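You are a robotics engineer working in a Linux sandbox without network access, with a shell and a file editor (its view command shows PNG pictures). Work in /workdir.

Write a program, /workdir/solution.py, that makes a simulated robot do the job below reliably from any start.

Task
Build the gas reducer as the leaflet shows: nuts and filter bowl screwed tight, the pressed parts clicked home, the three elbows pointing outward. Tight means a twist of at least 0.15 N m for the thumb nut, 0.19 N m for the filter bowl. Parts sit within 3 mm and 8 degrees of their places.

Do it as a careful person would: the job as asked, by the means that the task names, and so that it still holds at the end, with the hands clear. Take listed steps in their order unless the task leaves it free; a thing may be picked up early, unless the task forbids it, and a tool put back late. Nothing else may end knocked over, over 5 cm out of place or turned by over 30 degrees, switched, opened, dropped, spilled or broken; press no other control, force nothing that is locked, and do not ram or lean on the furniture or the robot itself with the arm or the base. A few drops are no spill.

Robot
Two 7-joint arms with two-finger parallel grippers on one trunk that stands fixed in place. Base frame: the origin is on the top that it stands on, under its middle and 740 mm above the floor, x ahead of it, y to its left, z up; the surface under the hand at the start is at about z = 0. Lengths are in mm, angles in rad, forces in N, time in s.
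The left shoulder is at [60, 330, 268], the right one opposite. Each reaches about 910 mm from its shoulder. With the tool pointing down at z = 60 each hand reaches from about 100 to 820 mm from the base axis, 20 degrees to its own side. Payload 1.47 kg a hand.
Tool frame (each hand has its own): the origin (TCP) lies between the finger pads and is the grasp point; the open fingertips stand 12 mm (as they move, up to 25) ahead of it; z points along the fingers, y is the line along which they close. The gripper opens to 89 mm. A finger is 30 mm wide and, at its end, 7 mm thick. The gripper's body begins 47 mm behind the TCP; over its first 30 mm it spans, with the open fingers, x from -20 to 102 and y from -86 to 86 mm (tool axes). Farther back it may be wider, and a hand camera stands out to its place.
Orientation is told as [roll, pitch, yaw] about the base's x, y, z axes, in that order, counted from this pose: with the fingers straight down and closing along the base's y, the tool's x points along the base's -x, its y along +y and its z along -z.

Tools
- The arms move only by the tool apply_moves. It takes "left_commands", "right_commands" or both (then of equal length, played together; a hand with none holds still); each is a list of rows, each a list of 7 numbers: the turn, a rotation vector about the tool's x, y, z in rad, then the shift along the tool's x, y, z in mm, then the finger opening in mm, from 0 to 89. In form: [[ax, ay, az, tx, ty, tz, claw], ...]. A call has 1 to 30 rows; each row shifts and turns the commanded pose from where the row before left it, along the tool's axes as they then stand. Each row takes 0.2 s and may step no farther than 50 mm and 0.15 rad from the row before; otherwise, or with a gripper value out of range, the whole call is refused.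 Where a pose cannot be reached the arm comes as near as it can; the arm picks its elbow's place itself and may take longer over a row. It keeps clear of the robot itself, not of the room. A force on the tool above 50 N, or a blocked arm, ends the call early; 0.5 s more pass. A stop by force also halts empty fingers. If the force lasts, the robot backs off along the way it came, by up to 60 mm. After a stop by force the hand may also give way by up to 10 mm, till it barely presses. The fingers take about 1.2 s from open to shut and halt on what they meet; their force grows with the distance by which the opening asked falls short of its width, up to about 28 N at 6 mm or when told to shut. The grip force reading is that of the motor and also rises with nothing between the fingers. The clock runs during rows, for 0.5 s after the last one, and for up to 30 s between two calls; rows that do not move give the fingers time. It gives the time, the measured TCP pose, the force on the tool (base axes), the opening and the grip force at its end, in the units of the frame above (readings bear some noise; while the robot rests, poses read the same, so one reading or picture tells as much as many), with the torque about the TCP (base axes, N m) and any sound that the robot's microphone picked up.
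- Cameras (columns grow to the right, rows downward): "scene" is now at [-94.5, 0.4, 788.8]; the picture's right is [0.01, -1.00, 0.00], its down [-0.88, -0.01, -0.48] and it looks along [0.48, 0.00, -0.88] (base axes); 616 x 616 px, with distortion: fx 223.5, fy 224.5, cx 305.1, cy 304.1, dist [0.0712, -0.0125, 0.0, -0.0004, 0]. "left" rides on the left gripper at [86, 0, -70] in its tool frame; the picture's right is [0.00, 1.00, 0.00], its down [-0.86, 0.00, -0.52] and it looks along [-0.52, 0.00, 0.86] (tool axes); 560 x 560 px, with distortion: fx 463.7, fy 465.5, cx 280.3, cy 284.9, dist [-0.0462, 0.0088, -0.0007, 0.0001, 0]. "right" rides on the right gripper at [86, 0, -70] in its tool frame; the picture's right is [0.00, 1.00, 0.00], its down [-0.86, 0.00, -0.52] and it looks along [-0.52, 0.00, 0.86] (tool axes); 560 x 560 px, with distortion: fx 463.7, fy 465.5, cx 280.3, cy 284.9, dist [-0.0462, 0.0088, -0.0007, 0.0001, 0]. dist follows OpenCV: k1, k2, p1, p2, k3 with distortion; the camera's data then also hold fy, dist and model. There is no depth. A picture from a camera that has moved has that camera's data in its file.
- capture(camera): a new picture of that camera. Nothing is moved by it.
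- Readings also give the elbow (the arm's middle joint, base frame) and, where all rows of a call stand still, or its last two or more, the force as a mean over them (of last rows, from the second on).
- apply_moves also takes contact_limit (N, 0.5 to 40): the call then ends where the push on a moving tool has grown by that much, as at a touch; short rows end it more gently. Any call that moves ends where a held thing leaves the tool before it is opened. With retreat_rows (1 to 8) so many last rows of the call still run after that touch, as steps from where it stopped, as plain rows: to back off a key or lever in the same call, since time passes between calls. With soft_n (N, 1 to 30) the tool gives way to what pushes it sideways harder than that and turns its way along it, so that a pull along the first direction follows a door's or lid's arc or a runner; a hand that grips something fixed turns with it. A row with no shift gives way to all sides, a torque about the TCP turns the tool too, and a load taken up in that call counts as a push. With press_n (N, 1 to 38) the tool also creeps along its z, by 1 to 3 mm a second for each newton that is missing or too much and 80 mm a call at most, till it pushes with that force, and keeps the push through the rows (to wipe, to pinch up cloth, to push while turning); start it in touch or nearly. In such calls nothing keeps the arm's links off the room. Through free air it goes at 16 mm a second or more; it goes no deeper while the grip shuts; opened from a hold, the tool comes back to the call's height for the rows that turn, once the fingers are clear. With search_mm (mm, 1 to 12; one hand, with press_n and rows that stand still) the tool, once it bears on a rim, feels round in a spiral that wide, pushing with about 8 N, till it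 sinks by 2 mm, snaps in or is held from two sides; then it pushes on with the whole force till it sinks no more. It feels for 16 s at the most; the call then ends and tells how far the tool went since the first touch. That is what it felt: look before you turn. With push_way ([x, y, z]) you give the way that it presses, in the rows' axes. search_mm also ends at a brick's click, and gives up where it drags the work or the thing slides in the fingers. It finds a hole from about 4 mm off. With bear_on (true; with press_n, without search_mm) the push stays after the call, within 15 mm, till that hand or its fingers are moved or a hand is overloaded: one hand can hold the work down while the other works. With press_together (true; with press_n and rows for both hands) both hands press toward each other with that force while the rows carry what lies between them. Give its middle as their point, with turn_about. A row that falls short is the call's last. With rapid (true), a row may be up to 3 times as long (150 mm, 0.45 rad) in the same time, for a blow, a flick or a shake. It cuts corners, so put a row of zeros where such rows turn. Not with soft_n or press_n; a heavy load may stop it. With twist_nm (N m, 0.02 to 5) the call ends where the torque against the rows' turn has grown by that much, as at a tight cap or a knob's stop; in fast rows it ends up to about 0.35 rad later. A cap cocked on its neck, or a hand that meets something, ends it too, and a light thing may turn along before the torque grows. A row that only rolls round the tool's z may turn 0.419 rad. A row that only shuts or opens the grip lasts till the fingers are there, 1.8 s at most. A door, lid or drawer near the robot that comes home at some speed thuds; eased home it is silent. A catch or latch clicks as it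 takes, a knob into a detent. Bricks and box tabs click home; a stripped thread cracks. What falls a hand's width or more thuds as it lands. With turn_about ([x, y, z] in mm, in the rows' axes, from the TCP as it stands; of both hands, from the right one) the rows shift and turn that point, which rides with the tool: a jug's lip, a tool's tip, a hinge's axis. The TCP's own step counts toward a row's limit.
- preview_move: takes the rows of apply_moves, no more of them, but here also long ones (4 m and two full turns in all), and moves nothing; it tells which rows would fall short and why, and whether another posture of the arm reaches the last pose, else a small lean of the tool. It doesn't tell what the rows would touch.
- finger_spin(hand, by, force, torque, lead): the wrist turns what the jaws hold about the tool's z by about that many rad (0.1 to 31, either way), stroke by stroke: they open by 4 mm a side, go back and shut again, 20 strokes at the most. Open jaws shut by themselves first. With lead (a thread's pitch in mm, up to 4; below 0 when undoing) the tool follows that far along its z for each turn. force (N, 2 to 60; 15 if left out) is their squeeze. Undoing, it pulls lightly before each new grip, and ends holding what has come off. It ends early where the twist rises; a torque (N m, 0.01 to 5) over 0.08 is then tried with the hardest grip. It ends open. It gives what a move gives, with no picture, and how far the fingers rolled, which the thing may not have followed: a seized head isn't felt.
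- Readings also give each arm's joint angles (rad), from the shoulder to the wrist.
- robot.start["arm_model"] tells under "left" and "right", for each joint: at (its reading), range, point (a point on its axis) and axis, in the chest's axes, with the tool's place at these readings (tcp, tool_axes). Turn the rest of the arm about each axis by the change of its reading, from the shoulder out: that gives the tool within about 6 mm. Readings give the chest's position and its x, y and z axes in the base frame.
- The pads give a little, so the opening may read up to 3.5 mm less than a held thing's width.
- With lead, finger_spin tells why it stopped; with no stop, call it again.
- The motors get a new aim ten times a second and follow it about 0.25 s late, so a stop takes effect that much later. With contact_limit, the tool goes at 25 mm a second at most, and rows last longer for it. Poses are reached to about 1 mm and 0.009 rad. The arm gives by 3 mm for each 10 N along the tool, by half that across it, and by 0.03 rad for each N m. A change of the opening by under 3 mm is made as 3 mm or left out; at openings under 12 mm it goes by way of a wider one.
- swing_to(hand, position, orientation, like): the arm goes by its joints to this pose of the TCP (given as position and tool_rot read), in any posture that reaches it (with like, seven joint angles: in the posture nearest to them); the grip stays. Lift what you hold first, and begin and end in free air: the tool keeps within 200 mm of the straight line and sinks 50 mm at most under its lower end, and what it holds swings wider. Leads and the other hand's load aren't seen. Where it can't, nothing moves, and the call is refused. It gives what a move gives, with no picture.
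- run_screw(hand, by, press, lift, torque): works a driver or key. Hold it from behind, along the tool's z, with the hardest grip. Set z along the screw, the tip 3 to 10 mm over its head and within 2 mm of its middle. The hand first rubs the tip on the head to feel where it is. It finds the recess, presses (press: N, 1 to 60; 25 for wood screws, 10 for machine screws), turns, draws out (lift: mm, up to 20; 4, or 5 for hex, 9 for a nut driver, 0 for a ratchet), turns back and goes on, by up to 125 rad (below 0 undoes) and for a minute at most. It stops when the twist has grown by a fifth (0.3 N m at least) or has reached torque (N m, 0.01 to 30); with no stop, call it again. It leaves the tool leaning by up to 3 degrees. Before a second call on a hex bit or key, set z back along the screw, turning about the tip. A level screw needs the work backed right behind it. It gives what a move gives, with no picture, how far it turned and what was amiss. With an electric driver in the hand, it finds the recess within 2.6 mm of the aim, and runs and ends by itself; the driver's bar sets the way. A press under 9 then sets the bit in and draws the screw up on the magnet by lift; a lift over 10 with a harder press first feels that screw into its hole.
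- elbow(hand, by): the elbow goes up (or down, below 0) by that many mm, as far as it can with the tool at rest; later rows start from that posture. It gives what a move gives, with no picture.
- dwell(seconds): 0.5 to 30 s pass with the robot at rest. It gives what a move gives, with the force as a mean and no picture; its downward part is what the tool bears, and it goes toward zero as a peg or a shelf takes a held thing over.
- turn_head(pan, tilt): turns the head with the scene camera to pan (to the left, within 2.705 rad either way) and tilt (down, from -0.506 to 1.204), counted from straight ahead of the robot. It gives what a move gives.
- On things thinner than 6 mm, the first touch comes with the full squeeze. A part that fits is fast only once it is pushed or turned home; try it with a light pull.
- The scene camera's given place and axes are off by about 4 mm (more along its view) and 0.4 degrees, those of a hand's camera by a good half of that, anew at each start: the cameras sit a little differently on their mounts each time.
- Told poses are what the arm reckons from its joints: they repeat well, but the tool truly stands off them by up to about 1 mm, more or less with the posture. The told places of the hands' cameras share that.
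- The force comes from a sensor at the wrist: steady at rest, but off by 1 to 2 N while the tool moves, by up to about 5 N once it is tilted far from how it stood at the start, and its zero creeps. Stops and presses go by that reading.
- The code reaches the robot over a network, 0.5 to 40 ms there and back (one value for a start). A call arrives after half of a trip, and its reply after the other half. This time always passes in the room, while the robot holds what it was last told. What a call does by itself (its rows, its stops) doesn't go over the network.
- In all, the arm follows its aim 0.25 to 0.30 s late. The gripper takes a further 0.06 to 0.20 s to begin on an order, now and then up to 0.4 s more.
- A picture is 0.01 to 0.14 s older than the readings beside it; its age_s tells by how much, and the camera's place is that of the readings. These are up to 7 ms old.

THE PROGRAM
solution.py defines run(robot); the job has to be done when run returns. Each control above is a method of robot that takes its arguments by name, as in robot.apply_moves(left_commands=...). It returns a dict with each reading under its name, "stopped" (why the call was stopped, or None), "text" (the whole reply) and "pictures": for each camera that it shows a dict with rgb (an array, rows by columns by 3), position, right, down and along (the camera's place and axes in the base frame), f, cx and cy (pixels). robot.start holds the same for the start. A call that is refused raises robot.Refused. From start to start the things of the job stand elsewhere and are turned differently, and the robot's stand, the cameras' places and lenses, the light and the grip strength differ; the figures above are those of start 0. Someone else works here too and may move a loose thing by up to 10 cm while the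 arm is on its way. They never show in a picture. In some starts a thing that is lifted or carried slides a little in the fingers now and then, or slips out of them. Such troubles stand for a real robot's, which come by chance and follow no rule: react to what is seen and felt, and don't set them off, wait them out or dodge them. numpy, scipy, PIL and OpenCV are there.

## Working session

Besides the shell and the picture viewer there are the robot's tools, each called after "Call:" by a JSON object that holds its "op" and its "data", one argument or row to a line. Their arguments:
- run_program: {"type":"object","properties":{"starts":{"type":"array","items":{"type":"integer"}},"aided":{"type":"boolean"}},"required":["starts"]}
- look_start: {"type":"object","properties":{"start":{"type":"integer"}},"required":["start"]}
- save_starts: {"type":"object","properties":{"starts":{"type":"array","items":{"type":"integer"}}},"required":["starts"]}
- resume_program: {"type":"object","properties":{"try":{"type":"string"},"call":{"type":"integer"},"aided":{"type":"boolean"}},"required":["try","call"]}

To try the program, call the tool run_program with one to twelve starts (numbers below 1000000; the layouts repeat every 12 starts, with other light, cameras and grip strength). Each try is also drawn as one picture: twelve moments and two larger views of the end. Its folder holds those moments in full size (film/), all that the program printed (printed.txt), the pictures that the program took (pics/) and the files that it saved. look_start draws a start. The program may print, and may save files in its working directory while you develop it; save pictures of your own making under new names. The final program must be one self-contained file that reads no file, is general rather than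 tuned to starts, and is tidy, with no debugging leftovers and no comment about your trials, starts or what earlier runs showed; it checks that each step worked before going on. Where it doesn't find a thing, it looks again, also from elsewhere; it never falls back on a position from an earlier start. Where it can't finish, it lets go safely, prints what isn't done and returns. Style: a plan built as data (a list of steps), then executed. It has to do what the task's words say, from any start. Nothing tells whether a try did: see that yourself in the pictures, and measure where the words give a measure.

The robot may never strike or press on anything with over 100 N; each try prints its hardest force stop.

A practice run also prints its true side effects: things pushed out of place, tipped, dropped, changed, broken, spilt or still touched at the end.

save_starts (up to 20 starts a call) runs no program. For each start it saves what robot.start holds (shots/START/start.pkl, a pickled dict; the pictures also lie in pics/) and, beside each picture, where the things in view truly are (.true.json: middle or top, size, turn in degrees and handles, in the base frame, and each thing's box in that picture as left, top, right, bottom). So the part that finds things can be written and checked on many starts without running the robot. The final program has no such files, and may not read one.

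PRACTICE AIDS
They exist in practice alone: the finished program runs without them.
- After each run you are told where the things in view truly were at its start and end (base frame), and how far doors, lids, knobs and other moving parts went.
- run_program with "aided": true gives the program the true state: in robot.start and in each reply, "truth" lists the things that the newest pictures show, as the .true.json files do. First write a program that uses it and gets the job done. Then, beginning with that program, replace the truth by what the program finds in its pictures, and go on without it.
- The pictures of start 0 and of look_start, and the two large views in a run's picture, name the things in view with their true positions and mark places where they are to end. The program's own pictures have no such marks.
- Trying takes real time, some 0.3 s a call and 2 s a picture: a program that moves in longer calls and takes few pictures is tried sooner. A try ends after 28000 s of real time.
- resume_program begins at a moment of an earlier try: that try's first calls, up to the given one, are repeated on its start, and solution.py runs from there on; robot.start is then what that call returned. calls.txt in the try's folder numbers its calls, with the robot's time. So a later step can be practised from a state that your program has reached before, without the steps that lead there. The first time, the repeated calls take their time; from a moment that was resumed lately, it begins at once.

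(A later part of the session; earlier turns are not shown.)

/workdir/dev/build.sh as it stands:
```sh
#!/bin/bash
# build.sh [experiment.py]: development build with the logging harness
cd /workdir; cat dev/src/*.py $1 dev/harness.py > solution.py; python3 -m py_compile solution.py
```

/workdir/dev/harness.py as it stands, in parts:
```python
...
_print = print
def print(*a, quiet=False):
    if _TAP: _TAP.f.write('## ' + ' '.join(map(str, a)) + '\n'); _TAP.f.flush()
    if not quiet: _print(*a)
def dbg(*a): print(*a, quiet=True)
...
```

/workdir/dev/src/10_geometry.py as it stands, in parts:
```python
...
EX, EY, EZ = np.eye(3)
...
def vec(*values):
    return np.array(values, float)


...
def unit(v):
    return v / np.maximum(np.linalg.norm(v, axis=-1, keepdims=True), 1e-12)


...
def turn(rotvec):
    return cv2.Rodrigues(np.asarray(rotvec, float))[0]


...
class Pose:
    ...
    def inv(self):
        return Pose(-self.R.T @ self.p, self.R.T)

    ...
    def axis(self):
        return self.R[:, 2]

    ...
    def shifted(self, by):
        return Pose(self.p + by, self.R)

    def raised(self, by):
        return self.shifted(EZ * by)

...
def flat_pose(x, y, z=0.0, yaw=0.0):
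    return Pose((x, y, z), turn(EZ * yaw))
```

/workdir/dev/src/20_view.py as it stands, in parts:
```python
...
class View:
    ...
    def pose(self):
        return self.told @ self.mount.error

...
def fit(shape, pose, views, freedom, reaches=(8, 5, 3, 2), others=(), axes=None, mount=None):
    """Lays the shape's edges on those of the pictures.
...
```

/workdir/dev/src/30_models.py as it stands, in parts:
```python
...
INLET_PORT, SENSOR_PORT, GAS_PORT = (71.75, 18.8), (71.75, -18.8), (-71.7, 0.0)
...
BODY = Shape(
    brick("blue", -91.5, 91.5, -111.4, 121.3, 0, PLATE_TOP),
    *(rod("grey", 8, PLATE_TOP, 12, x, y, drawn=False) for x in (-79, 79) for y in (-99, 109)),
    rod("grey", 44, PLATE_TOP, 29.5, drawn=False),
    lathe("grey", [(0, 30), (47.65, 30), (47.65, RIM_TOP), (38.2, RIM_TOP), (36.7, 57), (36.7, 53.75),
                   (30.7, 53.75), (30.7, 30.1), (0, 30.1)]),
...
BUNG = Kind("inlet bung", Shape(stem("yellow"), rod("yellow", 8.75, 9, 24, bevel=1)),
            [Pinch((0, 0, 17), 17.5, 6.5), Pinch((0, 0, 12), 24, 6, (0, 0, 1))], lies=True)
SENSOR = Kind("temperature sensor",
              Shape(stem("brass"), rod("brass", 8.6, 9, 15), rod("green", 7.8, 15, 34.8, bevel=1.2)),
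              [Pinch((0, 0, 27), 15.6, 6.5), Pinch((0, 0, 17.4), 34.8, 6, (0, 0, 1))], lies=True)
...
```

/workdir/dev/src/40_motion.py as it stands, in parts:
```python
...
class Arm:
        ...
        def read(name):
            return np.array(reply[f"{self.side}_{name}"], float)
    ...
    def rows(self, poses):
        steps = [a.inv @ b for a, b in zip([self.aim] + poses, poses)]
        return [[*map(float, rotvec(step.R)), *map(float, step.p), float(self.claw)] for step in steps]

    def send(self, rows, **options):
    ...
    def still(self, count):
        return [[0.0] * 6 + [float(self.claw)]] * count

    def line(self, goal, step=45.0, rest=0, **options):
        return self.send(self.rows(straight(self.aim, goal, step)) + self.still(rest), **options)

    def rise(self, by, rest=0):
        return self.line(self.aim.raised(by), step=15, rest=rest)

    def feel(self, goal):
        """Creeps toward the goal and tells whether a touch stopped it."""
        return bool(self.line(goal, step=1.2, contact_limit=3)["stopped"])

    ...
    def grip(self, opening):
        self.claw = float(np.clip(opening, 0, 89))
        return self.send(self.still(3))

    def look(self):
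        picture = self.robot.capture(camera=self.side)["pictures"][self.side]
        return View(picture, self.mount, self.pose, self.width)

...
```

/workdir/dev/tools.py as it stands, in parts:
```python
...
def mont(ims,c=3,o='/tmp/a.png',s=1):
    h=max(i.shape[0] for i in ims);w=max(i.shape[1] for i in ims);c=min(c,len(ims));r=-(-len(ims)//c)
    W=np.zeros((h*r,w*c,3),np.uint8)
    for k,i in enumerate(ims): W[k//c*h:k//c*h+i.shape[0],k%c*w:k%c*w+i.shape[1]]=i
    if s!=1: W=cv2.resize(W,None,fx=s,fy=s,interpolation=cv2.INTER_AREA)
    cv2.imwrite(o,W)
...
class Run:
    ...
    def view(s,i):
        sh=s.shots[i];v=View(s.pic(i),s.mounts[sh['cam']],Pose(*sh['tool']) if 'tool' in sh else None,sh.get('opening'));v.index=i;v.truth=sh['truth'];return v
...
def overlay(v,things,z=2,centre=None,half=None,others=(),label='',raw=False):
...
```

View /tmp/a.png

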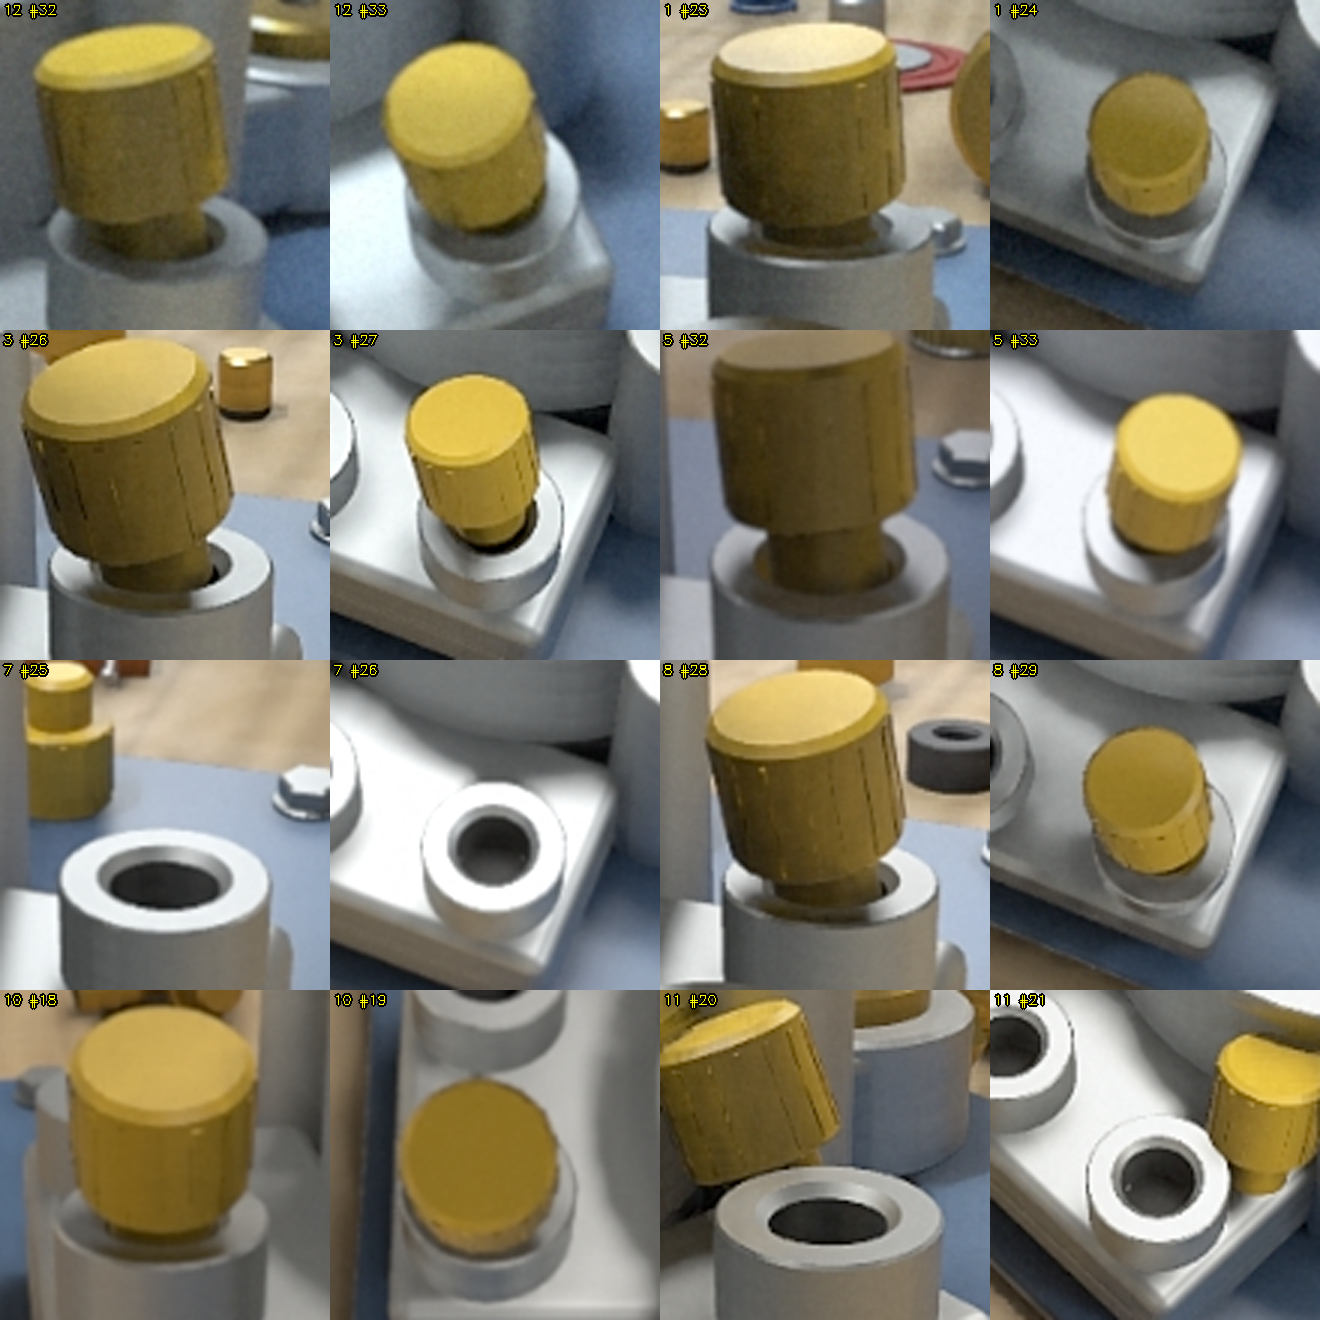

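```bash
cd /workdir; cat > dev/e8.py <<'E'

def run(robot):
    arm = Arm(robot, 'right'); arm.claw = 9.5
    top = arm.pose
    for dx, dy in [(0,0),(0,1),(0,2),(0,3),(0,4),(0,-1),(0,-2),(1,1),(-1,1),(1,2),(-1,2),(0,1.5),(0,0)]:
        t = top.shifted(vec(dx, dy, 0))
        arm.line(t, rest=2); f0 = arm.force
        r = arm.line(t.raised(-12), step=1.2, contact_limit=2)
        p = arm.pose.p - top.p; f1 = arm.force - f0
        arm.send(arm.still(4), press_n=2.5, push_way=(-arm.pose.R[2]).tolist())
        print((dx, dy), p, f1, '|', arm.pose.p - top.p, arm.force - f0)
        arm.line(t)
E
dev/build.sh dev/e8.py
```

```text
(no output)
```

Call:
{"op": "resume_program", "data": {
  "try": "013_start7",
  "call": 100
}}

```text
start 7: the program ran to its end; ended at 250 s after 52 calls; force stops 0; side effects: red bung is still touched; picture: runs/017_start7/film.png
truly, at the start (base frame, mm): valve pin middle [376.0, 339.0, 7.0], turned 37.0 degrees; valve lever middle [355.0, 282.0, 4.0], turned 11.0 degrees; diaphragm middle [293.0, 415.0, 11.0], turned 30.0 degrees; main spring middle [424.0, 549.0, 15.0], turned 50.0 degrees; spring seat middle [427.0, 310.0, 7.0], turned 3.0 degrees; reducer cover middle [545.0, 422.0, 27.0], turned -178.0 degrees; filter element middle [200.0, 89.0, 13.0], turned 81.0 degrees; ring magnet middle [152.0, 301.0, 5.0], turned -90.0 degrees; thumb nut middle [401.0, -268.0, 7.0], turned -23.0 degrees; thumb nut middle [481.0, 32.0, 7.0], turned 161.0 degrees; thumb nut middle [387.0, -109.0, 7.0], turned -127.0 degrees; thumb nut middle [372.0, -372.0, 7.0], turned -156.0 degrees; adjuster cap middle [260.0, -280.0, 7.0], turned -161.0 degrees; filter bowl middle [218.0, 234.0, 19.0], turned 52.0 degrees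; water elbow middle [426.0, -165.0, 9.0], turned 50.0 degrees; water elbow middle [521.0, -208.0, 9.0], turned 51.0 degrees
truly, at the end (base frame, mm): valve pin middle [376.0, 339.0, 7.0], turned 37.0 degrees; valve lever middle [355.0, 282.0, 4.0], turned 11.0 degrees; diaphragm middle [293.0, 415.0, 11.0], turned 30.0 degrees; main spring middle [424.0, 549.0, 15.0], turned 50.0 degrees; spring seat middle [427.0, 310.0, 7.0], turned 3.0 degrees; reducer cover middle [545.0, 422.0, 27.0], turned -178.0 degrees; filter element middle [200.0, 89.0, 13.0], turned 81.0 degrees; ring magnet middle [152.0, 301.0, 5.0], turned -90.0 degrees; thumb nut middle [401.0, -268.0, 7.0], turned -23.0 degrees; thumb nut middle [387.0, -109.0, 7.0], turned -127.0 degrees; thumb nut middle [372.0, -372.0, 7.0], turned -156.0 degrees; adjuster cap middle [260.0, -280.0, 7.0], turned -161.0 degrees; filter bowl middle [218.0, 234.0, 19.0], turned 52.0 degrees; water elbow middle [426.0, -165.0, 9.0], turned 50.0 degrees; water elbow middle [521.0, -208.0, 9.0], turned 51.0 degrees; gas elbow middle [156.0, -119.0, 8.0], turned -77.0 degrees
(0, 0) [ 0.2  0.9 -4.3] [0.2 1.2 0.6] | [ 0.2  0.9 -4.5] [-0.6  0.4  2.6]
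(0, 1) [ 0.1  1.  -4.3] [0.2 0.  0.1] | [ 0.1  1.  -4.5] [-0.5 -0.4  2.3]
(0, 2) [ 0.1  1.1 -3.7] [-0.1  0.1  0.1] | [ 0.1  1.2 -3.7] [-1.2 -2.8  2.4]
(0, 3) [-0.3  3.2 -4.1] [ 0.3 -0.6  0.3] | [-0.2  3.4 -4. ] [-1.  -1.8  3.9]
(0, 4) [-0.4  4.1 -3.5] [-0.1 -0.3  0.6] | [-0.1  3.9 -3.8] [-0.1 -0.7  2.5]
(0, -1) [ 0.4  0.1 -4.2] [0.4 0.7 0.6] | [ 0.5  0.  -4.6] [0.  2.4 2.2]
(0, -2) [ 0.4 -0.8 -3.9] [0.5 1.5 2.4] | [ 0.4 -1.  -4.2] [2.  4.6 1.7]
(1, 1) [ 0.4 -0.6 -3.9] [ 0.4 -0.5  0.6] | [ 0.3 -0.6 -4.4] [-0.4 -1.   2.8]
(-1, 1) [ 0.3 -0.1 -4.4] [-0.7 -1.5  1.7] | [ 0.1 -0.1 -4.4] [ 0.7 -2.   2. ]
(1, 2) [ 0.8  2.7 -4.2] [-0.3 -0.6  0.2] | [ 0.8  2.6 -4.3] [-0.9 -0.9  2.5]
(-1, 2) [ 0.   0.8 -4.5] [ 0.  -2.5  2.8] | [ 0.   0.9 -4.5] [-0.3 -3.4  2.4]
(0, 1.5) [ 0.1  1.2 -4.7] [-0.6 -1.8  0.1] | [ 0.2  1.3 -4.6] [-1.4 -3.6  2. ]
(0, 0) [ 0.1  1.3 -4.6] [1.  1.  0.1] | [ 0.2  1.2 -5. ] [-0.1  1.1  2.8]
real 69s, in calls 69s, pictures 0
```

```bash
cd /workdir; grep '^##' runs/016_start6/log.txt | grep -E '^## (===|touch|search|pushed|measure|top|pressed|temp|main)' | cut -c4-75 | tr -s ' ' | sed -n '7,48p'; grep -n -E "^## (measure|pushed 24)" -B2 runs/016_start3/log.txt | cut -c1-200 | head -8; grep -i -n "bung" runs/009*/log.txt | head -5 | cut -c1-200; cut -c1-150 runs/017*/log.txt | sed -n '1,15p'
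```

```text
measure [-0.12 -0.2 5.41] [-0.08 0.02] yaw 150.1 0.47 391
measure [ 0.02 -0.1 4.17] [-0.05 -0.1 ] yaw 150.1 0.27 379
measure [-0.07 -0.05 8.81] [-0.02 -0.09] yaw 150.1 0.53 330
measure [-0.1 0.12 0.96] [-0.1 0.04] yaw 150.1 0.47 305
top 6.62
pressed 12 5.52 [ 1. 1. 12.2] 0
pressed 18 4.82 [ 1.7 2. 18.1] 0
pressed 24 4.32 [ 1.4 1.7 24.6] 0
pressed 29 3.62 [ 2. 2.3 29.3] 0
pressed 34 -0.48 [ 1.7 0.3 35. ] 1
measure [ 0.1 -0.13 0.4 ] [ 0.15 -0.35] yaw 150.1 0.58 453
===== temperature sensor
temperature sensor: there is no way for the temperature sensor to its pl
===== temperature sensor
touch True [1.28 0.35 7.01]
search [2.53 0.44 1.14] ): it sank and bears again, or is held from two 
measure [0.01 0.06 1.59] [-0.01 0.15] yaw 149.3 0.37 527
measure [-0.08 0.07 -0.61] [ 0.1 -0.02] yaw 149.3 0.6 358
measure [-0.14 0.1 -0.51] [-0.03 -0.01] yaw 149.3 0.5 445
top 2.02
pressed 12 1.72 [-0.3 -1.3 12.6] 0
pressed 18 0.72 [-3.3 -3. 20.7] 1
measure [-0.04 0.01 -1.9 ] [-0.74 0.66] yaw 149.3 0.59 524
===== valve pin
touch True [ 0.11 -0.13 -0.28]
measure [-0.04 0. 0.19] [0.14 0. ] yaw -45.1 0.73 249
===== valve lever
touch True [ 0.49 -0.05 -0.81]
measure [ 0.6 -0.07 -0.59] [ 0.32 -0.12] yaw -0.0 0.78 428
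===== diaphragm
touch True [ 0.23 -0.67 -0.31]
measure [ 0.65 -0.61 -0.29] [0.06 0.49] yaw -0.5 0.86 1467
===== main spring
touch True [-0.17 0.07 8.55]
search [-1. -0.84 6.34] ): it sank and bears again, or is held from t
search [ 3.59 -2.86 0.5 ] 
measure [-0.17 -0.09 1.05] [-0.04 -0.03] yaw 0.6 0.44 538
measure [ 0. -0.04 5.62] [ 0.04 -0. ] yaw 0.6 0.38 439
measure [-0.02 -0.03 1.62] [-0. -0.12] yaw 0.6 0.41 428
main spring: the main spring does not show in its place
===== main spring
main spring: no main spring is to be seen
194-## pushed 18 [0.22 0.63 1.75] [-3.3 -1.9 20.1]
195-147 t227.6 apply_moves {'right':(8,[0.0,0.0,0.0,0.0,0.0,0.0],9.5),'press_n':24,'push_way':[0.7129326661300248,0.24340007851035905,0.6576347126983837]} -> [423.6,99.7,61.1] [0.005,-0.675,1.9] [-4.4
196:## pushed 24 [0.23 0.56 1.77] [-4.4 -1.9 26.8]
--
199-150 tNone capture {'camera':'right'} -> #26 
200-## body [344.71 100.34  -0.21] 0.0032 0.65 4570
201:## measure [-0.08 -0.01  0.57] [-0.09 -0.01] yaw 108.4 0.33 357
--
runs/009_start0/log.txt:38:## seen filter bowl[200.  18.]-0 main spring[121.  29.]1 gas elbow[ 401. -248.]0 temperature sensor[  70. -159.]-0 adjuster cap[ 426. -161.]1 inlet bung[ 172. -234.]0 thumb 
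runs/009_start0/log.txt:62:## seen temperature sensor[  70. -159.]-0 thumb nut[146. -80.]1 inlet bung[ 172. -233.]0 thumb nut[ 194. -397.]1?
runs/009_start0/log.txt:75:## seen water elbow[ 378. -392.]0 inlet bung[ 174. -235.]0 thumb nut[ 363. -329.]1? thumb nut[ 195. -397.]1
runs/009_start0/log.txt:92:## ===== inlet bung
runs/009_start0/log.txt:104:## seen inlet bung[ 173. -234.]0 valve pin[  78. -157.]-0?
1 t186.1 apply_moves {'right':(3,[0.0,0.0,0.0,0.0,0.0,0.0],9.5)} -> [421.7,99.3,70.6] [0.005,-0.616,1.817] [-0.3,-0.4,0.1] [0.04,-0.03,-0.03] 17.6 18.
2 t187.9 apply_moves {'right':(11,[0.0,0.0,0.0,7.07,-0.02,9.82],9.5),'contact_limit':2} -> [421.9,100.1,66.2] [0.004,-0.616,1.817] [-0.1,0.8,0.7] [-0.
3 t189.3 apply_moves {'right':(4,[0.0,0.0,0.0,0.0,0.0,0.0],9.5),'press_n':2.5,'push_way':[0.5777750071169315,-0.0032647756142674678,0.816189550528073]
## (0, 0) [ 0.2  0.9 -4.3] [0.2 1.2 0.6] | [ 0.2  0.9 -4.5] [-0.6  0.4  2.6]
4 t190.1 apply_moves {'right':(1,[-0.0,0.0,0.0,-1.94,0.43,-4.14],9.5)} -> [421.8,98.7,68.8] [0.005,-0.616,1.817] [-0.6,-0.2,-0.1] [0.03,-0.04,-0.05] 1
5 t191.3 apply_moves {'right':(3,[0.0,0.0,0.0,-0.79,-0.25,0.56],9.5)} -> [421.7,99.6,69.3] [0.005,-0.616,1.817] [-0.4,0.2,0.4] [-0.06,-0.04,-0.02] 17.
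6 t192.9 apply_moves {'right':(10,[0.0,0.0,0.0,5.77,-0.19,9.15],9.5),'contact_limit':2} -> [421.8,100.2,66.2] [0.005,-0.616,1.817] [-0.2,0.2,0.5] [0.0
7 t194.3 apply_moves {'right':(4,[0.0,0.0,0.0,0.0,0.0,0.0],9.5),'press_n':2.5,'push_way':[0.5777750071169315,-0.004080963396376258,0.8161858776582616]
## (0, 1) [ 0.1  1.  -4.3] [0.2 0.  0.1] | [ 0.1  1.  -4.5] [-0.5 -0.4  2.3]
8 t195.1 apply_moves {'right':(1,[-0.0,0.0,0.0,-2.63,0.12,-3.65],9.5)} -> [421.9,99.8,69.6] [0.005,-0.616,1.817] [-0.2,0.0,0.3] [-0.01,-0.01,-0.02] 17
9 t196.3 apply_moves {'right':(3,[0.0,0.0,0.0,-0.79,-0.25,0.56],9.5)} -> [421.5,100.8,69.5] [0.005,-0.616,1.817] [0.0,-0.1,0.2] [0.0,0.01,-0.01] 17.6 
10 t197.8 apply_moves {'right':(10,[0.0,0.0,0.0,6.08,-0.34,9.17],9.5),'contact_limit':2} -> [421.8,100.3,66.8] [0.005,-0.616,1.817] [-0.1,0.0,0.3] [-0
11 t199.2 apply_moves {'right':(4,[0.0,0.0,0.0,0.0,0.0,0.0],9.5),'press_n':2.5,'push_way':[0.5777750071169315,-0.004080963396376258,0.8161858776582616
## (0, 2) [ 0.1  1.1 -3.7] [-0.1  0.1  0.1] | [ 0.1  1.2 -3.7] [-1.2 -2.8  2.4]
12 t200.0 apply_moves {'right':(1,[0.0,0.0,0.0,-2.79,-0.09,-2.56],9.5)} -> [421.3,101.6,68.8] [0.003,-0.616,1.817] [-0.2,0.1,-0.2] [0.01,-0.02,-0.03] 
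```

```bash
cd /workdir; cat > dev/e8.py <<'E'

def run(robot):
    arm = Arm(robot, 'right'); arm.claw = 9.5
    top = arm.pose
    arm.line(top.shifted(vec(0, .7, -12)), step=1.2, contact_limit=2)
    for force in (3, 8, 14, 20, 25):
        arm.grip(0)
        arm.send(arm.still(8), press_n=force, push_way=(unit(.15*unit((arm.chain.foot - arm.pose.p)*(1,1,0)) - EZ) @ arm.pose.R).tolist())
        print(force, arm.pose.p - top.p, arm.force)
        arm.send(arm.still(3)); print('  after', arm.pose.p - top.p, arm.force); arm.look()
        arm.send(arm.still(8), press_n=1, push_way=(-arm.pose.R[2]).tolist()); print('  eased', arm.pose.p - top.p, arm.force)
        arm.send(arm.still(3)); print('  after', arm.pose.p - top.p, arm.force); arm.look()
        arm.grip(27); arm.send(arm.still(5)); arm.look()
E
dev/build.sh dev/e8.py
```

```text
(no output)
```

Call:
{"op": "resume_program", "data": {
  "try": "013_start7",
  "call": 100
}}

```text
start 7: the program ran to its end; ended at 246 s after 51 calls; force stops 0; side effects: red bung is still touched; picture: runs/018_start7/film.png
truly, at the start (base frame, mm): valve pin middle [376.0, 339.0, 7.0], turned 37.0 degrees; valve lever middle [355.0, 282.0, 4.0], turned 11.0 degrees; diaphragm middle [293.0, 415.0, 11.0], turned 30.0 degrees; main spring middle [424.0, 549.0, 15.0], turned 50.0 degrees; spring seat middle [427.0, 310.0, 7.0], turned 3.0 degrees; reducer cover middle [545.0, 422.0, 27.0], turned -178.0 degrees; filter element middle [200.0, 89.0, 13.0], turned 81.0 degrees; ring magnet middle [152.0, 301.0, 5.0], turned -90.0 degrees; thumb nut middle [401.0, -268.0, 7.0], turned -23.0 degrees; thumb nut middle [481.0, 32.0, 7.0], turned 161.0 degrees; thumb nut middle [387.0, -109.0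, 7.0], turned -127.0 degrees; thumb nut middle [372.0, -372.0, 7.0], turned -156.0 degrees; adjuster cap middle [260.0, -280.0, 7.0], turned -161.0 degrees; filter bowl middle [218.0, 234.0, 19.0], turned 52.0 degrees; water elbow middle [426.0, -165.0, 9.0], turned 50.0 degrees; water elbow middle [521.0, -208.0, 9.0], turned 51.0 degrees
truly, at the end (base frame, mm): valve pin middle [376.0, 339.0, 7.0], turned 37.0 degrees; valve lever middle [355.0, 282.0, 4.0], turned 11.0 degrees; diaphragm middle [293.0, 415.0, 11.0], turned 30.0 degrees; main spring middle [424.0, 549.0, 15.0], turned 50.0 degrees; spring seat middle [427.0, 310.0, 7.0], turned 3.0 degrees; reducer cover middle [545.0, 422.0, 27.0], turned -178.0 degrees; filter element middle [200.0, 89.0, 13.0], turned 81.0 degrees; ring magnet middle [152.0, 301.0, 5.0], turned -90.0 degrees; thumb nut middle [401.0, -268.0, 7.0], turned -23.0 degrees; thumb nut middle [387.0, -109.0, 7.0], turned -127.0 degrees; adjuster cap middle [260.0, -280.0, 7.0], turned -161.0 degrees; filter bowl middle [218.0, 234.0, 19.0], turned 52.0 degrees; water elbow middle [426.0, -165.0, 9.0], turned 50.0 degrees; water elbow middle [521.0, -208.0, 9.0], turned 51.0 degrees; gas elbow middle [156.0, -119.0, 8.0], turned -77.0 degrees; temperature sensor middle [334.0, -292.0, 8.0], turned 126.0 degrees
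3 [ 0.3  0.8 -4.4] [-0.5  2.4  2.8]
  after [ 0.3  0.8 -4.4] [-0.4  2.4  2.8]
  eased [ 0.3  0.8 -4.3] [0.3 3.3 0.9]
  after [ 0.3  0.8 -4.3] [0.4 3.3 1. ]
8 [ 0.2  0.2 -6.6] [-1.6 -1.   8.2]
  after [ 0.2  0.2 -6.6] [-1.7 -1.   8.3]
  eased [ 0.1  0.1 -5.7] [2.  2.7 1.2]
  after [ 0.1  0.1 -5.7] [2.  2.7 1.3]
14 [ 1.9  0.2 -4.3] [ 0.6 -0.5 13.2]
  after [ 1.9  0.2 -4.3] [ 0.6 -0.4 13. ]
  eased [ 0.2 -0.1 -3.3] [2.9 2.7 2.2]
  after [ 0.1 -0.1 -3.2] [2.8 2.6 2.3]
20 [ 3.9  0.3 -1.7] [ 0.1 -2.1 19.7]
  after [ 4.   0.3 -1.7] [ 0.2 -2.  19.6]
  eased [ 1.9  0.5 -1.1] [5.6 4.6 1.5]
  after [ 1.8  0.6 -1.1] [5.4 4.4 1.8]
25 [6.4 2.  1.1] [ 1.6  0.9 25.2]
  after [6.4 2.  1. ] [ 1.7  0.9 25.1]
  eased [6.  2.2 1.3] [11.9 10.   0.4]
  after [6.  2.2 1.4] [11.8 10.   0.4]
real 72s, in calls 72s, pictures 15
```

```bash
cd /workdir; cat > /tmp/t.py <<'E'
exec(open('/workdir/dev/tools.py').read())
r0=Run(13,7); r=Run(18,7); r.mounts=r0.mounts
B=flat_pose(345.1,100.37,-.28,-.0024); ims=[]
for i in range(len(r.shots)):
    v=r.view(i); b=fit(BODY,B,[v],(2,2,.7,0,0,.01),(8,5,3,2)).pose
    f=max((fit(BUNG.shape,b@Pose((*INLET_PORT,h),turn(t)),[v],(1,1,1.5,.1,.1,0),(10,6,4,3,2),[(BODY,b)]) for h in (35,38,40) for t in ((0,0,0),(.2,0,0),(-.2,0,0),(0,.2,0),(0,-.2,0))),key=lambda f:f.score)
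    p=b.inv@f.pose
    ims.append(overlay(v,[(BUNG.shape,f.pose)],2,vec(417,119,48),75,label=f'{(p.p-(*INLET_PORT,31.8)).round(1)} {(p.axis[:2]*57).round()} {f.score:.2f}'))
mont([ims[k] for j in range(3) for k in range(j,15,3)],5)
E
python3 /tmp/t.py
```

```text
(no output)
```

View /tmp/a.png

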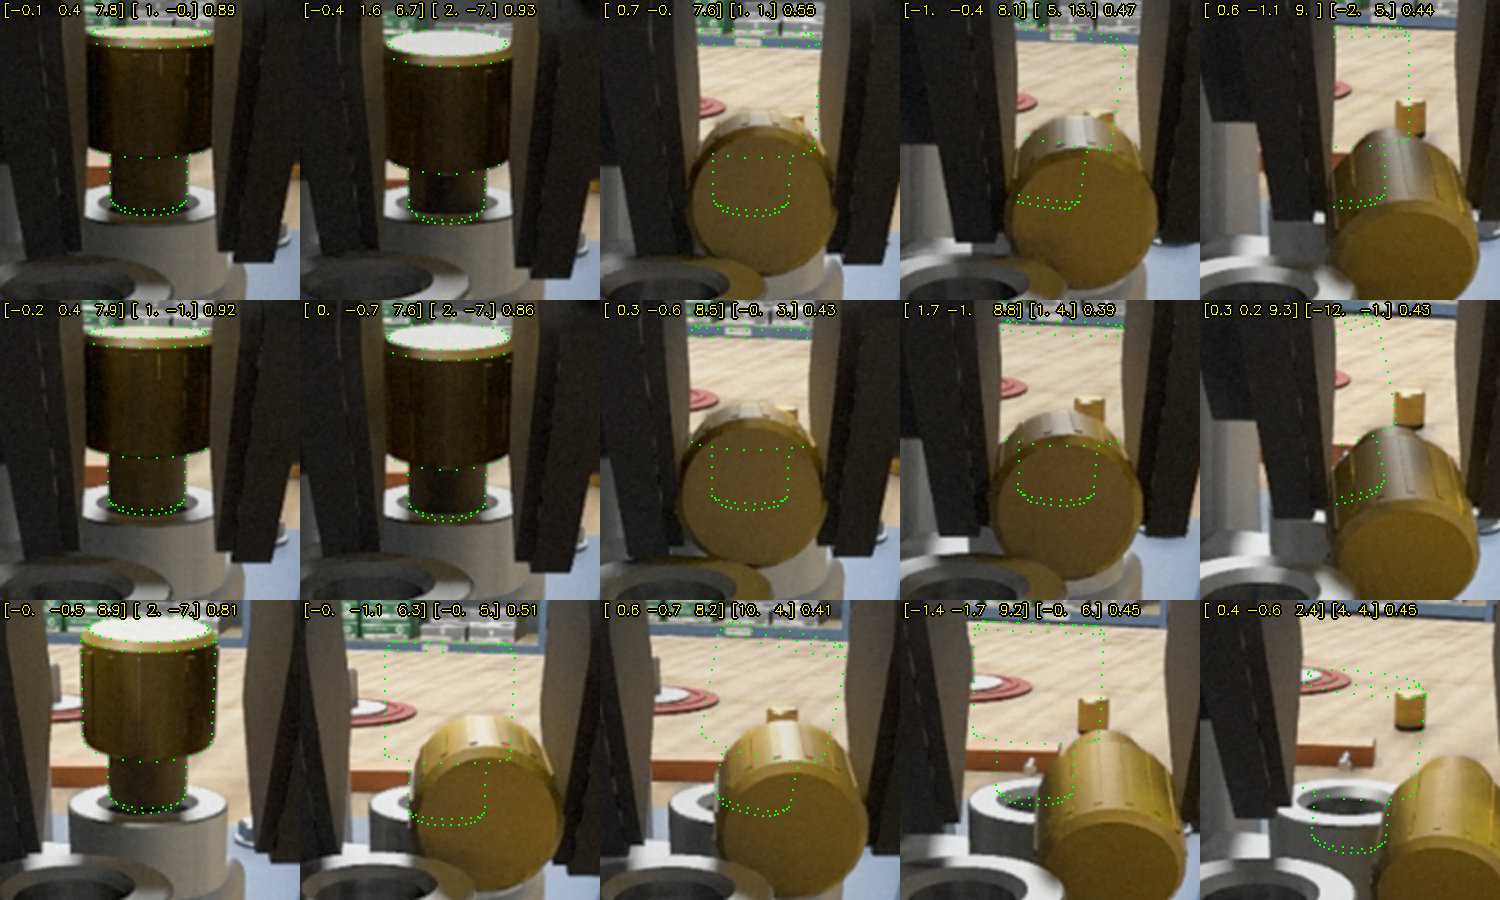

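```bash
cd /workdir; cat > dev/e8.py <<'E'

def run(robot):
    arm = Arm(robot, 'right'); arm.claw = 9.5
    top = arm.pose; out = []
    for dx, dy in itertools.product((-2.4, -1.6, -1.0, -0.5, 0, 0.5, 1.0, 1.6, 2.4), (-1.4, -0.7, 0, 0.7, 1.4)):
        t = top.shifted(vec(dx, dy, 0))
        arm.send(arm.rows([t.raised(12), t.raised(6), t]) + arm.still(3)); f0 = arm.force
        r = arm.line(t.raised(-12), step=1.2, contact_limit=2.5)
        p = arm.pose.p - top.p; f1 = arm.force - f0
        out.append((*p, *f1))
    for o in sorted(out): print(*np.round(o, 1), sep=',')
E
dev/build.sh dev/e8.py; sed -i 's/def print(\*a, quiet=False):/def print(*a, quiet=False, sep=" "):/; s/if not quiet: _print(\*a)/if not quiet: _print(*a, sep=sep)/' dev/harness.py; dev/build.sh dev/e8.py
```

```text
(no output)
```

Call:
{"op": "resume_program", "data": {
  "try": "013_start7",
  "call": 100
}}

```text
start 7: the program ran to its end; ended at 351 s after 90 calls; force stops 0; side effects: red bung is still touched; picture: runs/019_start7/film.png
truly, at the start (base frame, mm): valve pin middle [376.0, 339.0, 7.0], turned 37.0 degrees; valve lever middle [355.0, 282.0, 4.0], turned 11.0 degrees; diaphragm middle [293.0, 415.0, 11.0], turned 30.0 degrees; main spring middle [424.0, 549.0, 15.0], turned 50.0 degrees; spring seat middle [427.0, 310.0, 7.0], turned 3.0 degrees; reducer cover middle [545.0, 422.0, 27.0], turned -178.0 degrees; filter element middle [200.0, 89.0, 13.0], turned 81.0 degrees; ring magnet middle [152.0, 301.0, 5.0], turned -90.0 degrees; thumb nut middle [401.0, -268.0, 7.0], turned -23.0 degrees; thumb nut middle [481.0, 32.0, 7.0], turned 161.0 degrees; thumb nut middle [387.0, -109.0, 7.0], turned -127.0 degrees; thumb nut middle [372.0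, -372.0, 7.0], turned -156.0 degrees; adjuster cap middle [260.0, -280.0, 7.0], turned -161.0 degrees; filter bowl middle [218.0, 234.0, 19.0], turned 52.0 degrees; water elbow middle [426.0, -165.0, 9.0], turned 50.0 degrees; water elbow middle [521.0, -208.0, 9.0], turned 51.0 degrees
truly, at the end (base frame, mm): valve pin middle [376.0, 339.0, 7.0], turned 37.0 degrees; valve lever middle [355.0, 282.0, 4.0], turned 11.0 degrees; diaphragm middle [293.0, 415.0, 11.0], turned 30.0 degrees; main spring middle [424.0, 549.0, 15.0], turned 50.0 degrees; spring seat middle [427.0, 310.0, 7.0], turned 3.0 degrees; reducer cover middle [545.0, 422.0, 27.0], turned -178.0 degrees; filter element middle [200.0, 89.0, 13.0], turned 81.0 degrees; ring magnet middle [152.0, 301.0, 5.0], turned -90.0 degrees; thumb nut middle [401.0, -268.0, 7.0], turned -23.0 degrees; thumb nut middle [387.0, -109.0, 7.0], turned -127.0 degrees; thumb nut middle [372.0, -372.0, 7.0], turned -156.0 degrees; adjuster cap middle [260.0, -280.0, 7.0], turned -161.0 degrees; filter bowl middle [218.0, 234.0, 19.0], turned 52.0 degrees; water elbow middle [426.0, -165.0, 9.0], turned 50.0 degrees; water elbow middle [521.0, -208.0, 9.0], turned 51.0 degrees; gas elbow middle [156.0, -119.0, 8.0], turned -77.0 degrees
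-2.6,-1.9,-3.5,0.1,-0.3,0.8
-2.5,-0.9,-3.4,0.0,0.2,0.6
-2.4,-1.2,-3.7,0.2,0.2,0.7
-2.3,0.2,-4.4,0.8,-0.4,0.2
-1.7,-0.1,-4.4,0.8,0.7,-0.2
-1.6,1.4,-4.6,0.5,0.1,1.2
-1.4,0.6,-3.5,-0.4,-0.2,0.2
-1.4,0.9,-4.8,0.8,0.0,0.3
-1.3,-0.6,-4.5,0.1,0.0,1.2
-1.1,-1.1,-4.5,0.3,0.5,0.4
-1.0,-0.3,-4.9,0.8,0.8,0.3
-0.9,-0.6,-4.8,0.1,1.2,0.6
-0.4,-0.3,-3.7,0.7,0.1,0.9
-0.2,0.4,-4.3,1.5,2.3,0.2
-0.1,0.3,-4.6,1.5,2.1,0.5
-0.1,0.4,-4.1,0.5,1.7,0.6
-0.1,0.6,-4.5,2.2,0.9,0.0
-0.1,0.7,-4.6,2.4,0.8,0.5
0.0,0.6,-4.0,1.8,1.6,0.1
0.0,0.8,-4.0,2.0,2.2,0.1
0.1,-0.5,-4.1,0.2,0.0,-0.1
0.1,-0.3,-5.0,0.5,0.6,0.7
0.1,-0.1,-3.9,0.8,0.2,-0.1
0.1,0.1,-4.5,0.2,0.4,0.4
0.1,0.2,-4.3,-0.8,0.1,0.2
0.1,0.3,-4.2,-0.2,0.5,0.3
0.2,-0.1,-4.8,-0.1,0.3,0.9
0.2,0.2,-5.4,-0.7,2.2,0.8
0.2,0.5,-5.1,-0.2,0.1,0.6
0.2,0.6,-4.0,-0.5,-2.2,1.0
0.2,0.8,-4.6,-1.5,-1.0,1.5
0.4,-0.1,-4.4,-1.4,0.4,0.5
0.5,0.0,-4.5,-1.5,-0.8,1.1
0.5,0.1,-5.6,-2.3,0.5,0.6
0.5,0.3,-4.9,-1.8,-2.7,1.5
0.7,0.0,-5.2,-1.9,1.4,1.2
0.7,0.3,-5.1,-2.5,-3.6,3.4
0.8,0.2,-4.8,-2.8,-1.1,0.8
1.8,-0.9,-5.4,-0.5,0.1,0.3
1.9,0.8,-5.6,-1.0,-0.1,0.4
2.0,1.5,-6.0,0.0,0.0,0.2
2.1,0.4,-5.5,0.0,-0.2,0.1
2.3,-0.5,-5.1,-0.2,-0.2,0.5
2.7,-0.6,-5.2,-0.1,0.0,1.3
2.7,-0.1,-5.3,0.0,-0.2,0.3
real 174s, in calls 174s, pictures 0
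```

```bash
cd /workdir; grep -m1 -B2 -A22 "^## touch" runs/013_start2/log.txt | sed -E "s/,'push_way[^}]*//" | grep -v '^##' | cut -c1-200; cat > dev/e8.py <<'E'

def run(robot):
    arm = Arm(robot, 'right'); arm.claw = 9.5
    top = arm.pose
    if top.p[1] > 50:
        arm.rise(8); arm.line(arm.aim.shifted(vec(0, -37.3, 0)), contact_limit=4); top = top.shifted(vec(0, -37.3, 0)); arm.line(top, rest=3, contact_limit=4)
    arm.feel(top.raised(-12)); print('touch', arm.pose.p - top.p, arm.force); arm.look()
    for f in (3, 6, 9, 1, 12, 1):
        r = arm.send(arm.still(8), press_n=f, push_way=(-arm.pose.R[2]).tolist()); print(f, arm.pose.p - top.p, arm.force, r['right_moment']); arm.look()
E
dev/build.sh dev/e8.py
```

```text
70 t129.9 apply_moves {'right':(4,[0.0,0.0,0.0,9.29,-0.0,13.27],9.5)} -> [422.3,-0.1,70.9] [0.0,-0.616,1.864] [-0.1,0.4,-0.3] [-0.02,0.0,0.01] 18.1 23.1 q[0.6,0.3,-0.0,2.2,1.0,0.7,1.0] 
71 t131.9 apply_moves {'right':(12,[0.0,0.01,0.0,7.83,0.2,11.76],9.5),'contact_limit':3} -> [422.3,0.5,65.1] [0.002,-0.607,1.862] [-0.1,0.7,0.1] [0.01,-0.02,0.0] 18.1 22.5 q[0.6,0.3,-0.0,2.2,1.0,0.7,1
72 t149.1 apply_moves {'right':(4,[0.0,0.0,0.0,0.0,0.0,0.0],9.5),'press_n':6,'search_mm':4} -> [421.6,-0.5,62.2] [-0.002,-0.642,1.818] [0.7,0.1,9.5] [0.14,0.01,0.05] 18.1 22.8 q[0.6,0.3,-0.0,2.3,1.1,0
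73 t154.9 apply_moves {'right':(4,[0.0,0.0,0.0,0.0,0.0,0.0],9.5),'press_n':6,'search_mm':4} -> [421.3,-0.3,62.4] [0.007,-0.628,1.787] [0.3,-0.3,0.1] [-0.05,-0.01,-0.03] 18.1 22.9 q[0.6,0.3,-0.0,2.3,1.
74 t156.7 apply_moves {'right':(3,[0.0,0.0,0.0,0.0,0.0,0.0],21.3)} -> [421.3,-0.3,62.3] [0.007,-0.628,1.787] [-0.1,0.1,-0.1] [0.0,-0.01,0.01] 20.8 0.1 q[0.6,0.3,-0.0,2.3,1.1,0.7,1.0] 
75 t159.4 apply_moves {'right':(9,[0.0,0.0,0.0,-30.55,0.29,-42.08],41.3)} -> [420.9,-0.1,113.7] [0.005,-0.628,1.785] [0.0,0.1,-0.2] [0.01,0.01,0.01] 40.7 0.0 q[0.6,0.2,-0.0,2.3,1.0,0.7,1.1] 
76 tNone capture {'camera':'right'} -> #18 
77 tNone preview_move {'right':(12,[-0.28,0.54,-0.96,-21.41,-8.83,40.71],41.3)} ->  every row is in reach
78 t162.6 apply_moves {'right':(12,[-0.28,0.54,-0.96,-21.41,-8.83,-8.29],41.3)} -> [416.3,19.3,130.8] [-0.006,-0.002,2.747] [0.1,0.1,-0.2] [0.0,0.01,0.0] 40.7 0.0 q[0.8,0.2,-0.0,2.1,0.0,0.9,1.2] 
79 tNone capture {'camera':'right'} -> #19 
80 t164.8 apply_moves {'right':(3,[0.0,0.0,0.0,0.0,0.0,0.0],0.0)} -> [416.3,19.3,130.8] [-0.006,-0.002,2.746] [0.0,0.2,-0.2] [-0.02,-0.01,0.0] 0.0 18.2 q[0.8,0.2,-0.0,2.1,0.0,0.9,1.2] 
81 t166.3 apply_moves {'right':(5,[-0.01,0.0,0.0,0.09,0.87,42.15],0.0)} -> [416.2,17.8,88.1] [0.003,0.002,2.746] [0.0,0.2,-0.2] [-0.01,0.0,0.0] 0.0 18.5 q[0.8,0.3,-0.0,2.1,0.0,0.7,1.2] 
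82 t167.9 apply_moves {'right':(8,[0.0,-0.0,0.0,-0.47,-0.73,9.45],0.0),'contact_limit':3} -> [415.8,18.6,84.9] [0.005,0.002,2.746] [0.0,-0.2,0.4] [0.0,0.04,0.01] 0.0 18.0 q[0.8,0.3,-0.0,2.1,0.0,0.7,1.
83 t169.7 apply_moves {'right':(6,[0.0,0.0,0.0,0.0,0.0,0.0],0.0),'press_n':12} -> [417.1,20.6,84.5] [-0.001,0.004,2.747] [-1.4,-0.4,11.0] [-0.07,0.08,0.01] 0.0 17.6 q[0.8,0.3,-0.0,2.1,0.0,0.7,1.2] 
84 t171.5 apply_moves {'right':(6,[0.0,0.0,0.0,0.0,0.0,0.0],0.0),'press_n':20} -> [417.0,20.6,81.7] [-0.001,0.004,2.745] [-4.8,-3.8,19.2] [-0.15,0.17,0.0] 0.0 17.9 q[0.8,0.3,-0.0,2.1,0.0,0.7,1.2] hear
```

Call:
{"op": "resume_program", "data": {
  "try": "013_start7",
  "call": 100
}}

```text
start 7: the program ran to its end; ended at 205 s after 17 calls; force stops 0; side effects: red bung is still touched; picture: runs/020_start7/film.png
truly, at the start (base frame, mm): valve pin middle [376.0, 339.0, 7.0], turned 37.0 degrees; valve lever middle [355.0, 282.0, 4.0], turned 11.0 degrees; diaphragm middle [293.0, 415.0, 11.0], turned 30.0 degrees; main spring middle [424.0, 549.0, 15.0], turned 50.0 degrees; spring seat middle [427.0, 310.0, 7.0], turned 3.0 degrees; reducer cover middle [545.0, 422.0, 27.0], turned -178.0 degrees; filter element middle [200.0, 89.0, 13.0], turned 81.0 degrees; ring magnet middle [152.0, 301.0, 5.0], turned -90.0 degrees; thumb nut middle [401.0, -268.0, 7.0], turned -23.0 degrees; thumb nut middle [481.0, 32.0, 7.0], turned 161.0 degrees; thumb nut middle [387.0, -109.0, 7.0], turned -127.0 degrees; thumb nut middle [372.0, -372.0, 7.0], turned -156.0 degrees; adjuster cap middle [260.0, -280.0, 7.0], turned -161.0 degrees; filter bowl middle [218.0, 234.0, 19.0], turned 52.0 degrees; water elbow middle [426.0, -165.0, 9.0], turned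 50.0 degrees; water elbow middle [521.0, -208.0, 9.0], turned 51.0 degrees
truly, at the end (base frame, mm): valve pin middle [376.0, 339.0, 7.0], turned 37.0 degrees; valve lever middle [355.0, 282.0, 4.0], turned 11.0 degrees; diaphragm middle [293.0, 415.0, 11.0], turned 30.0 degrees; main spring middle [424.0, 549.0, 15.0], turned 50.0 degrees; spring seat middle [427.0, 310.0, 7.0], turned 3.0 degrees; reducer cover middle [545.0, 422.0, 27.0], turned -178.0 degrees; filter element middle [200.0, 89.0, 13.0], turned 81.0 degrees; ring magnet middle [152.0, 301.0, 5.0], turned -90.0 degrees; thumb nut middle [401.0, -268.0, 7.0], turned -23.0 degrees; thumb nut middle [481.0, 32.0, 7.0], turned 161.0 degrees; thumb nut middle [387.0, -109.0, 7.0], turned -127.0 degrees; thumb nut middle [372.0, -372.0, 7.0], turned -156.0 degrees; adjuster cap middle [260.0, -280.0, 7.0], turned -161.0 degrees; filter bowl middle [218.0, 234.0, 19.0], turned 52.0 degrees; water elbow middle [426.0, -165.0, 9.0], turned 50.0 degrees; water elbow middle [521.0, -208.0, 9.0], turned 51.0 degrees
touch [ 0.1  1.6 -6.1] [-0.2  1.7  0.2]
3 [ 0.4  1.6 -9. ] [-0.9  2.5  3.2] [0.04, 0.0, -0.04]
6 [ 0.4  1.6 -9.1] [-1.7  1.7  5.3] [0.06, 0.02, -0.01]
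9 [ 0.4  1.5 -9.1] [-3.4  0.3  9.3] [0.06, 0.06, 0.0]
1 [ 0.3  1.6 -9. ] [0.  3.3 1.1] [0.05, -0.04, -0.04]
12 [ 0.4  1.5 -9.2] [-4.5 -0.2 11.4] [0.1, 0.08, 0.0]
1 [ 0.3  1.6 -9. ] [0.  3.4 1. ] [0.04, -0.04, -0.04]
real 29s, in calls 29s, pictures 7
```

```bash
cd /workdir; cat > /tmp/t.py <<'E'
exec(open('/workdir/dev/tools.py').read())
r0=Run(13,7); r=Run(20,7); r.mounts=r0.mounts
B=flat_pose(345.1,100.37,-.28,-.0024); ims=[]
for i in (0,1,5):
    v=r.view(i); b=fit(BODY,B,[v],(2,2,.7,0,0,.01),(8,5,3,2)).pose
    f=max((fit(BUNG.shape,b@Pose((*SENSOR_PORT,h)),[v],(1,1,1.5,.1,.1,0),(10,6,4,3,2),[(BODY,b)]) for h in (35,38,40)),key=lambda f:f.score)
    p=b.inv@f.pose
    ims.append(overlay(v,[(BUNG.shape,f.pose),(BODY,b)],2,vec(417,82,45),110,label=f'{(p.p-(*SENSOR_PORT,31.8)).round(1)} {(p.axis[:2]*57).round()} {f.score:.2f}'))
r=Run(13,2); B=flat_pose(345,0,0,0)
for i in (18,19,20):
    v=r.view(i); ims.append(overlay(v,[],2,vec(417,10,45),110,raw=True,label=str(i)))
for i in [k for k in range(21,32) if r.shots[k].get('by')=='examine'][:3]:
    v=r.view(i); b=fit(BODY,B,[v],(2,2,.7,0,0,.01),(8,5,3,2)).pose
    ims.append(overlay(v,[(SENSOR.shape,b@Pose((*SENSOR_PORT,33))),(BODY,b)],2,vec(417,-18,50),110,label=str(i)))
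mont(ims,3)
E
python3 /tmp/t.py
```

```text
(no output)
```

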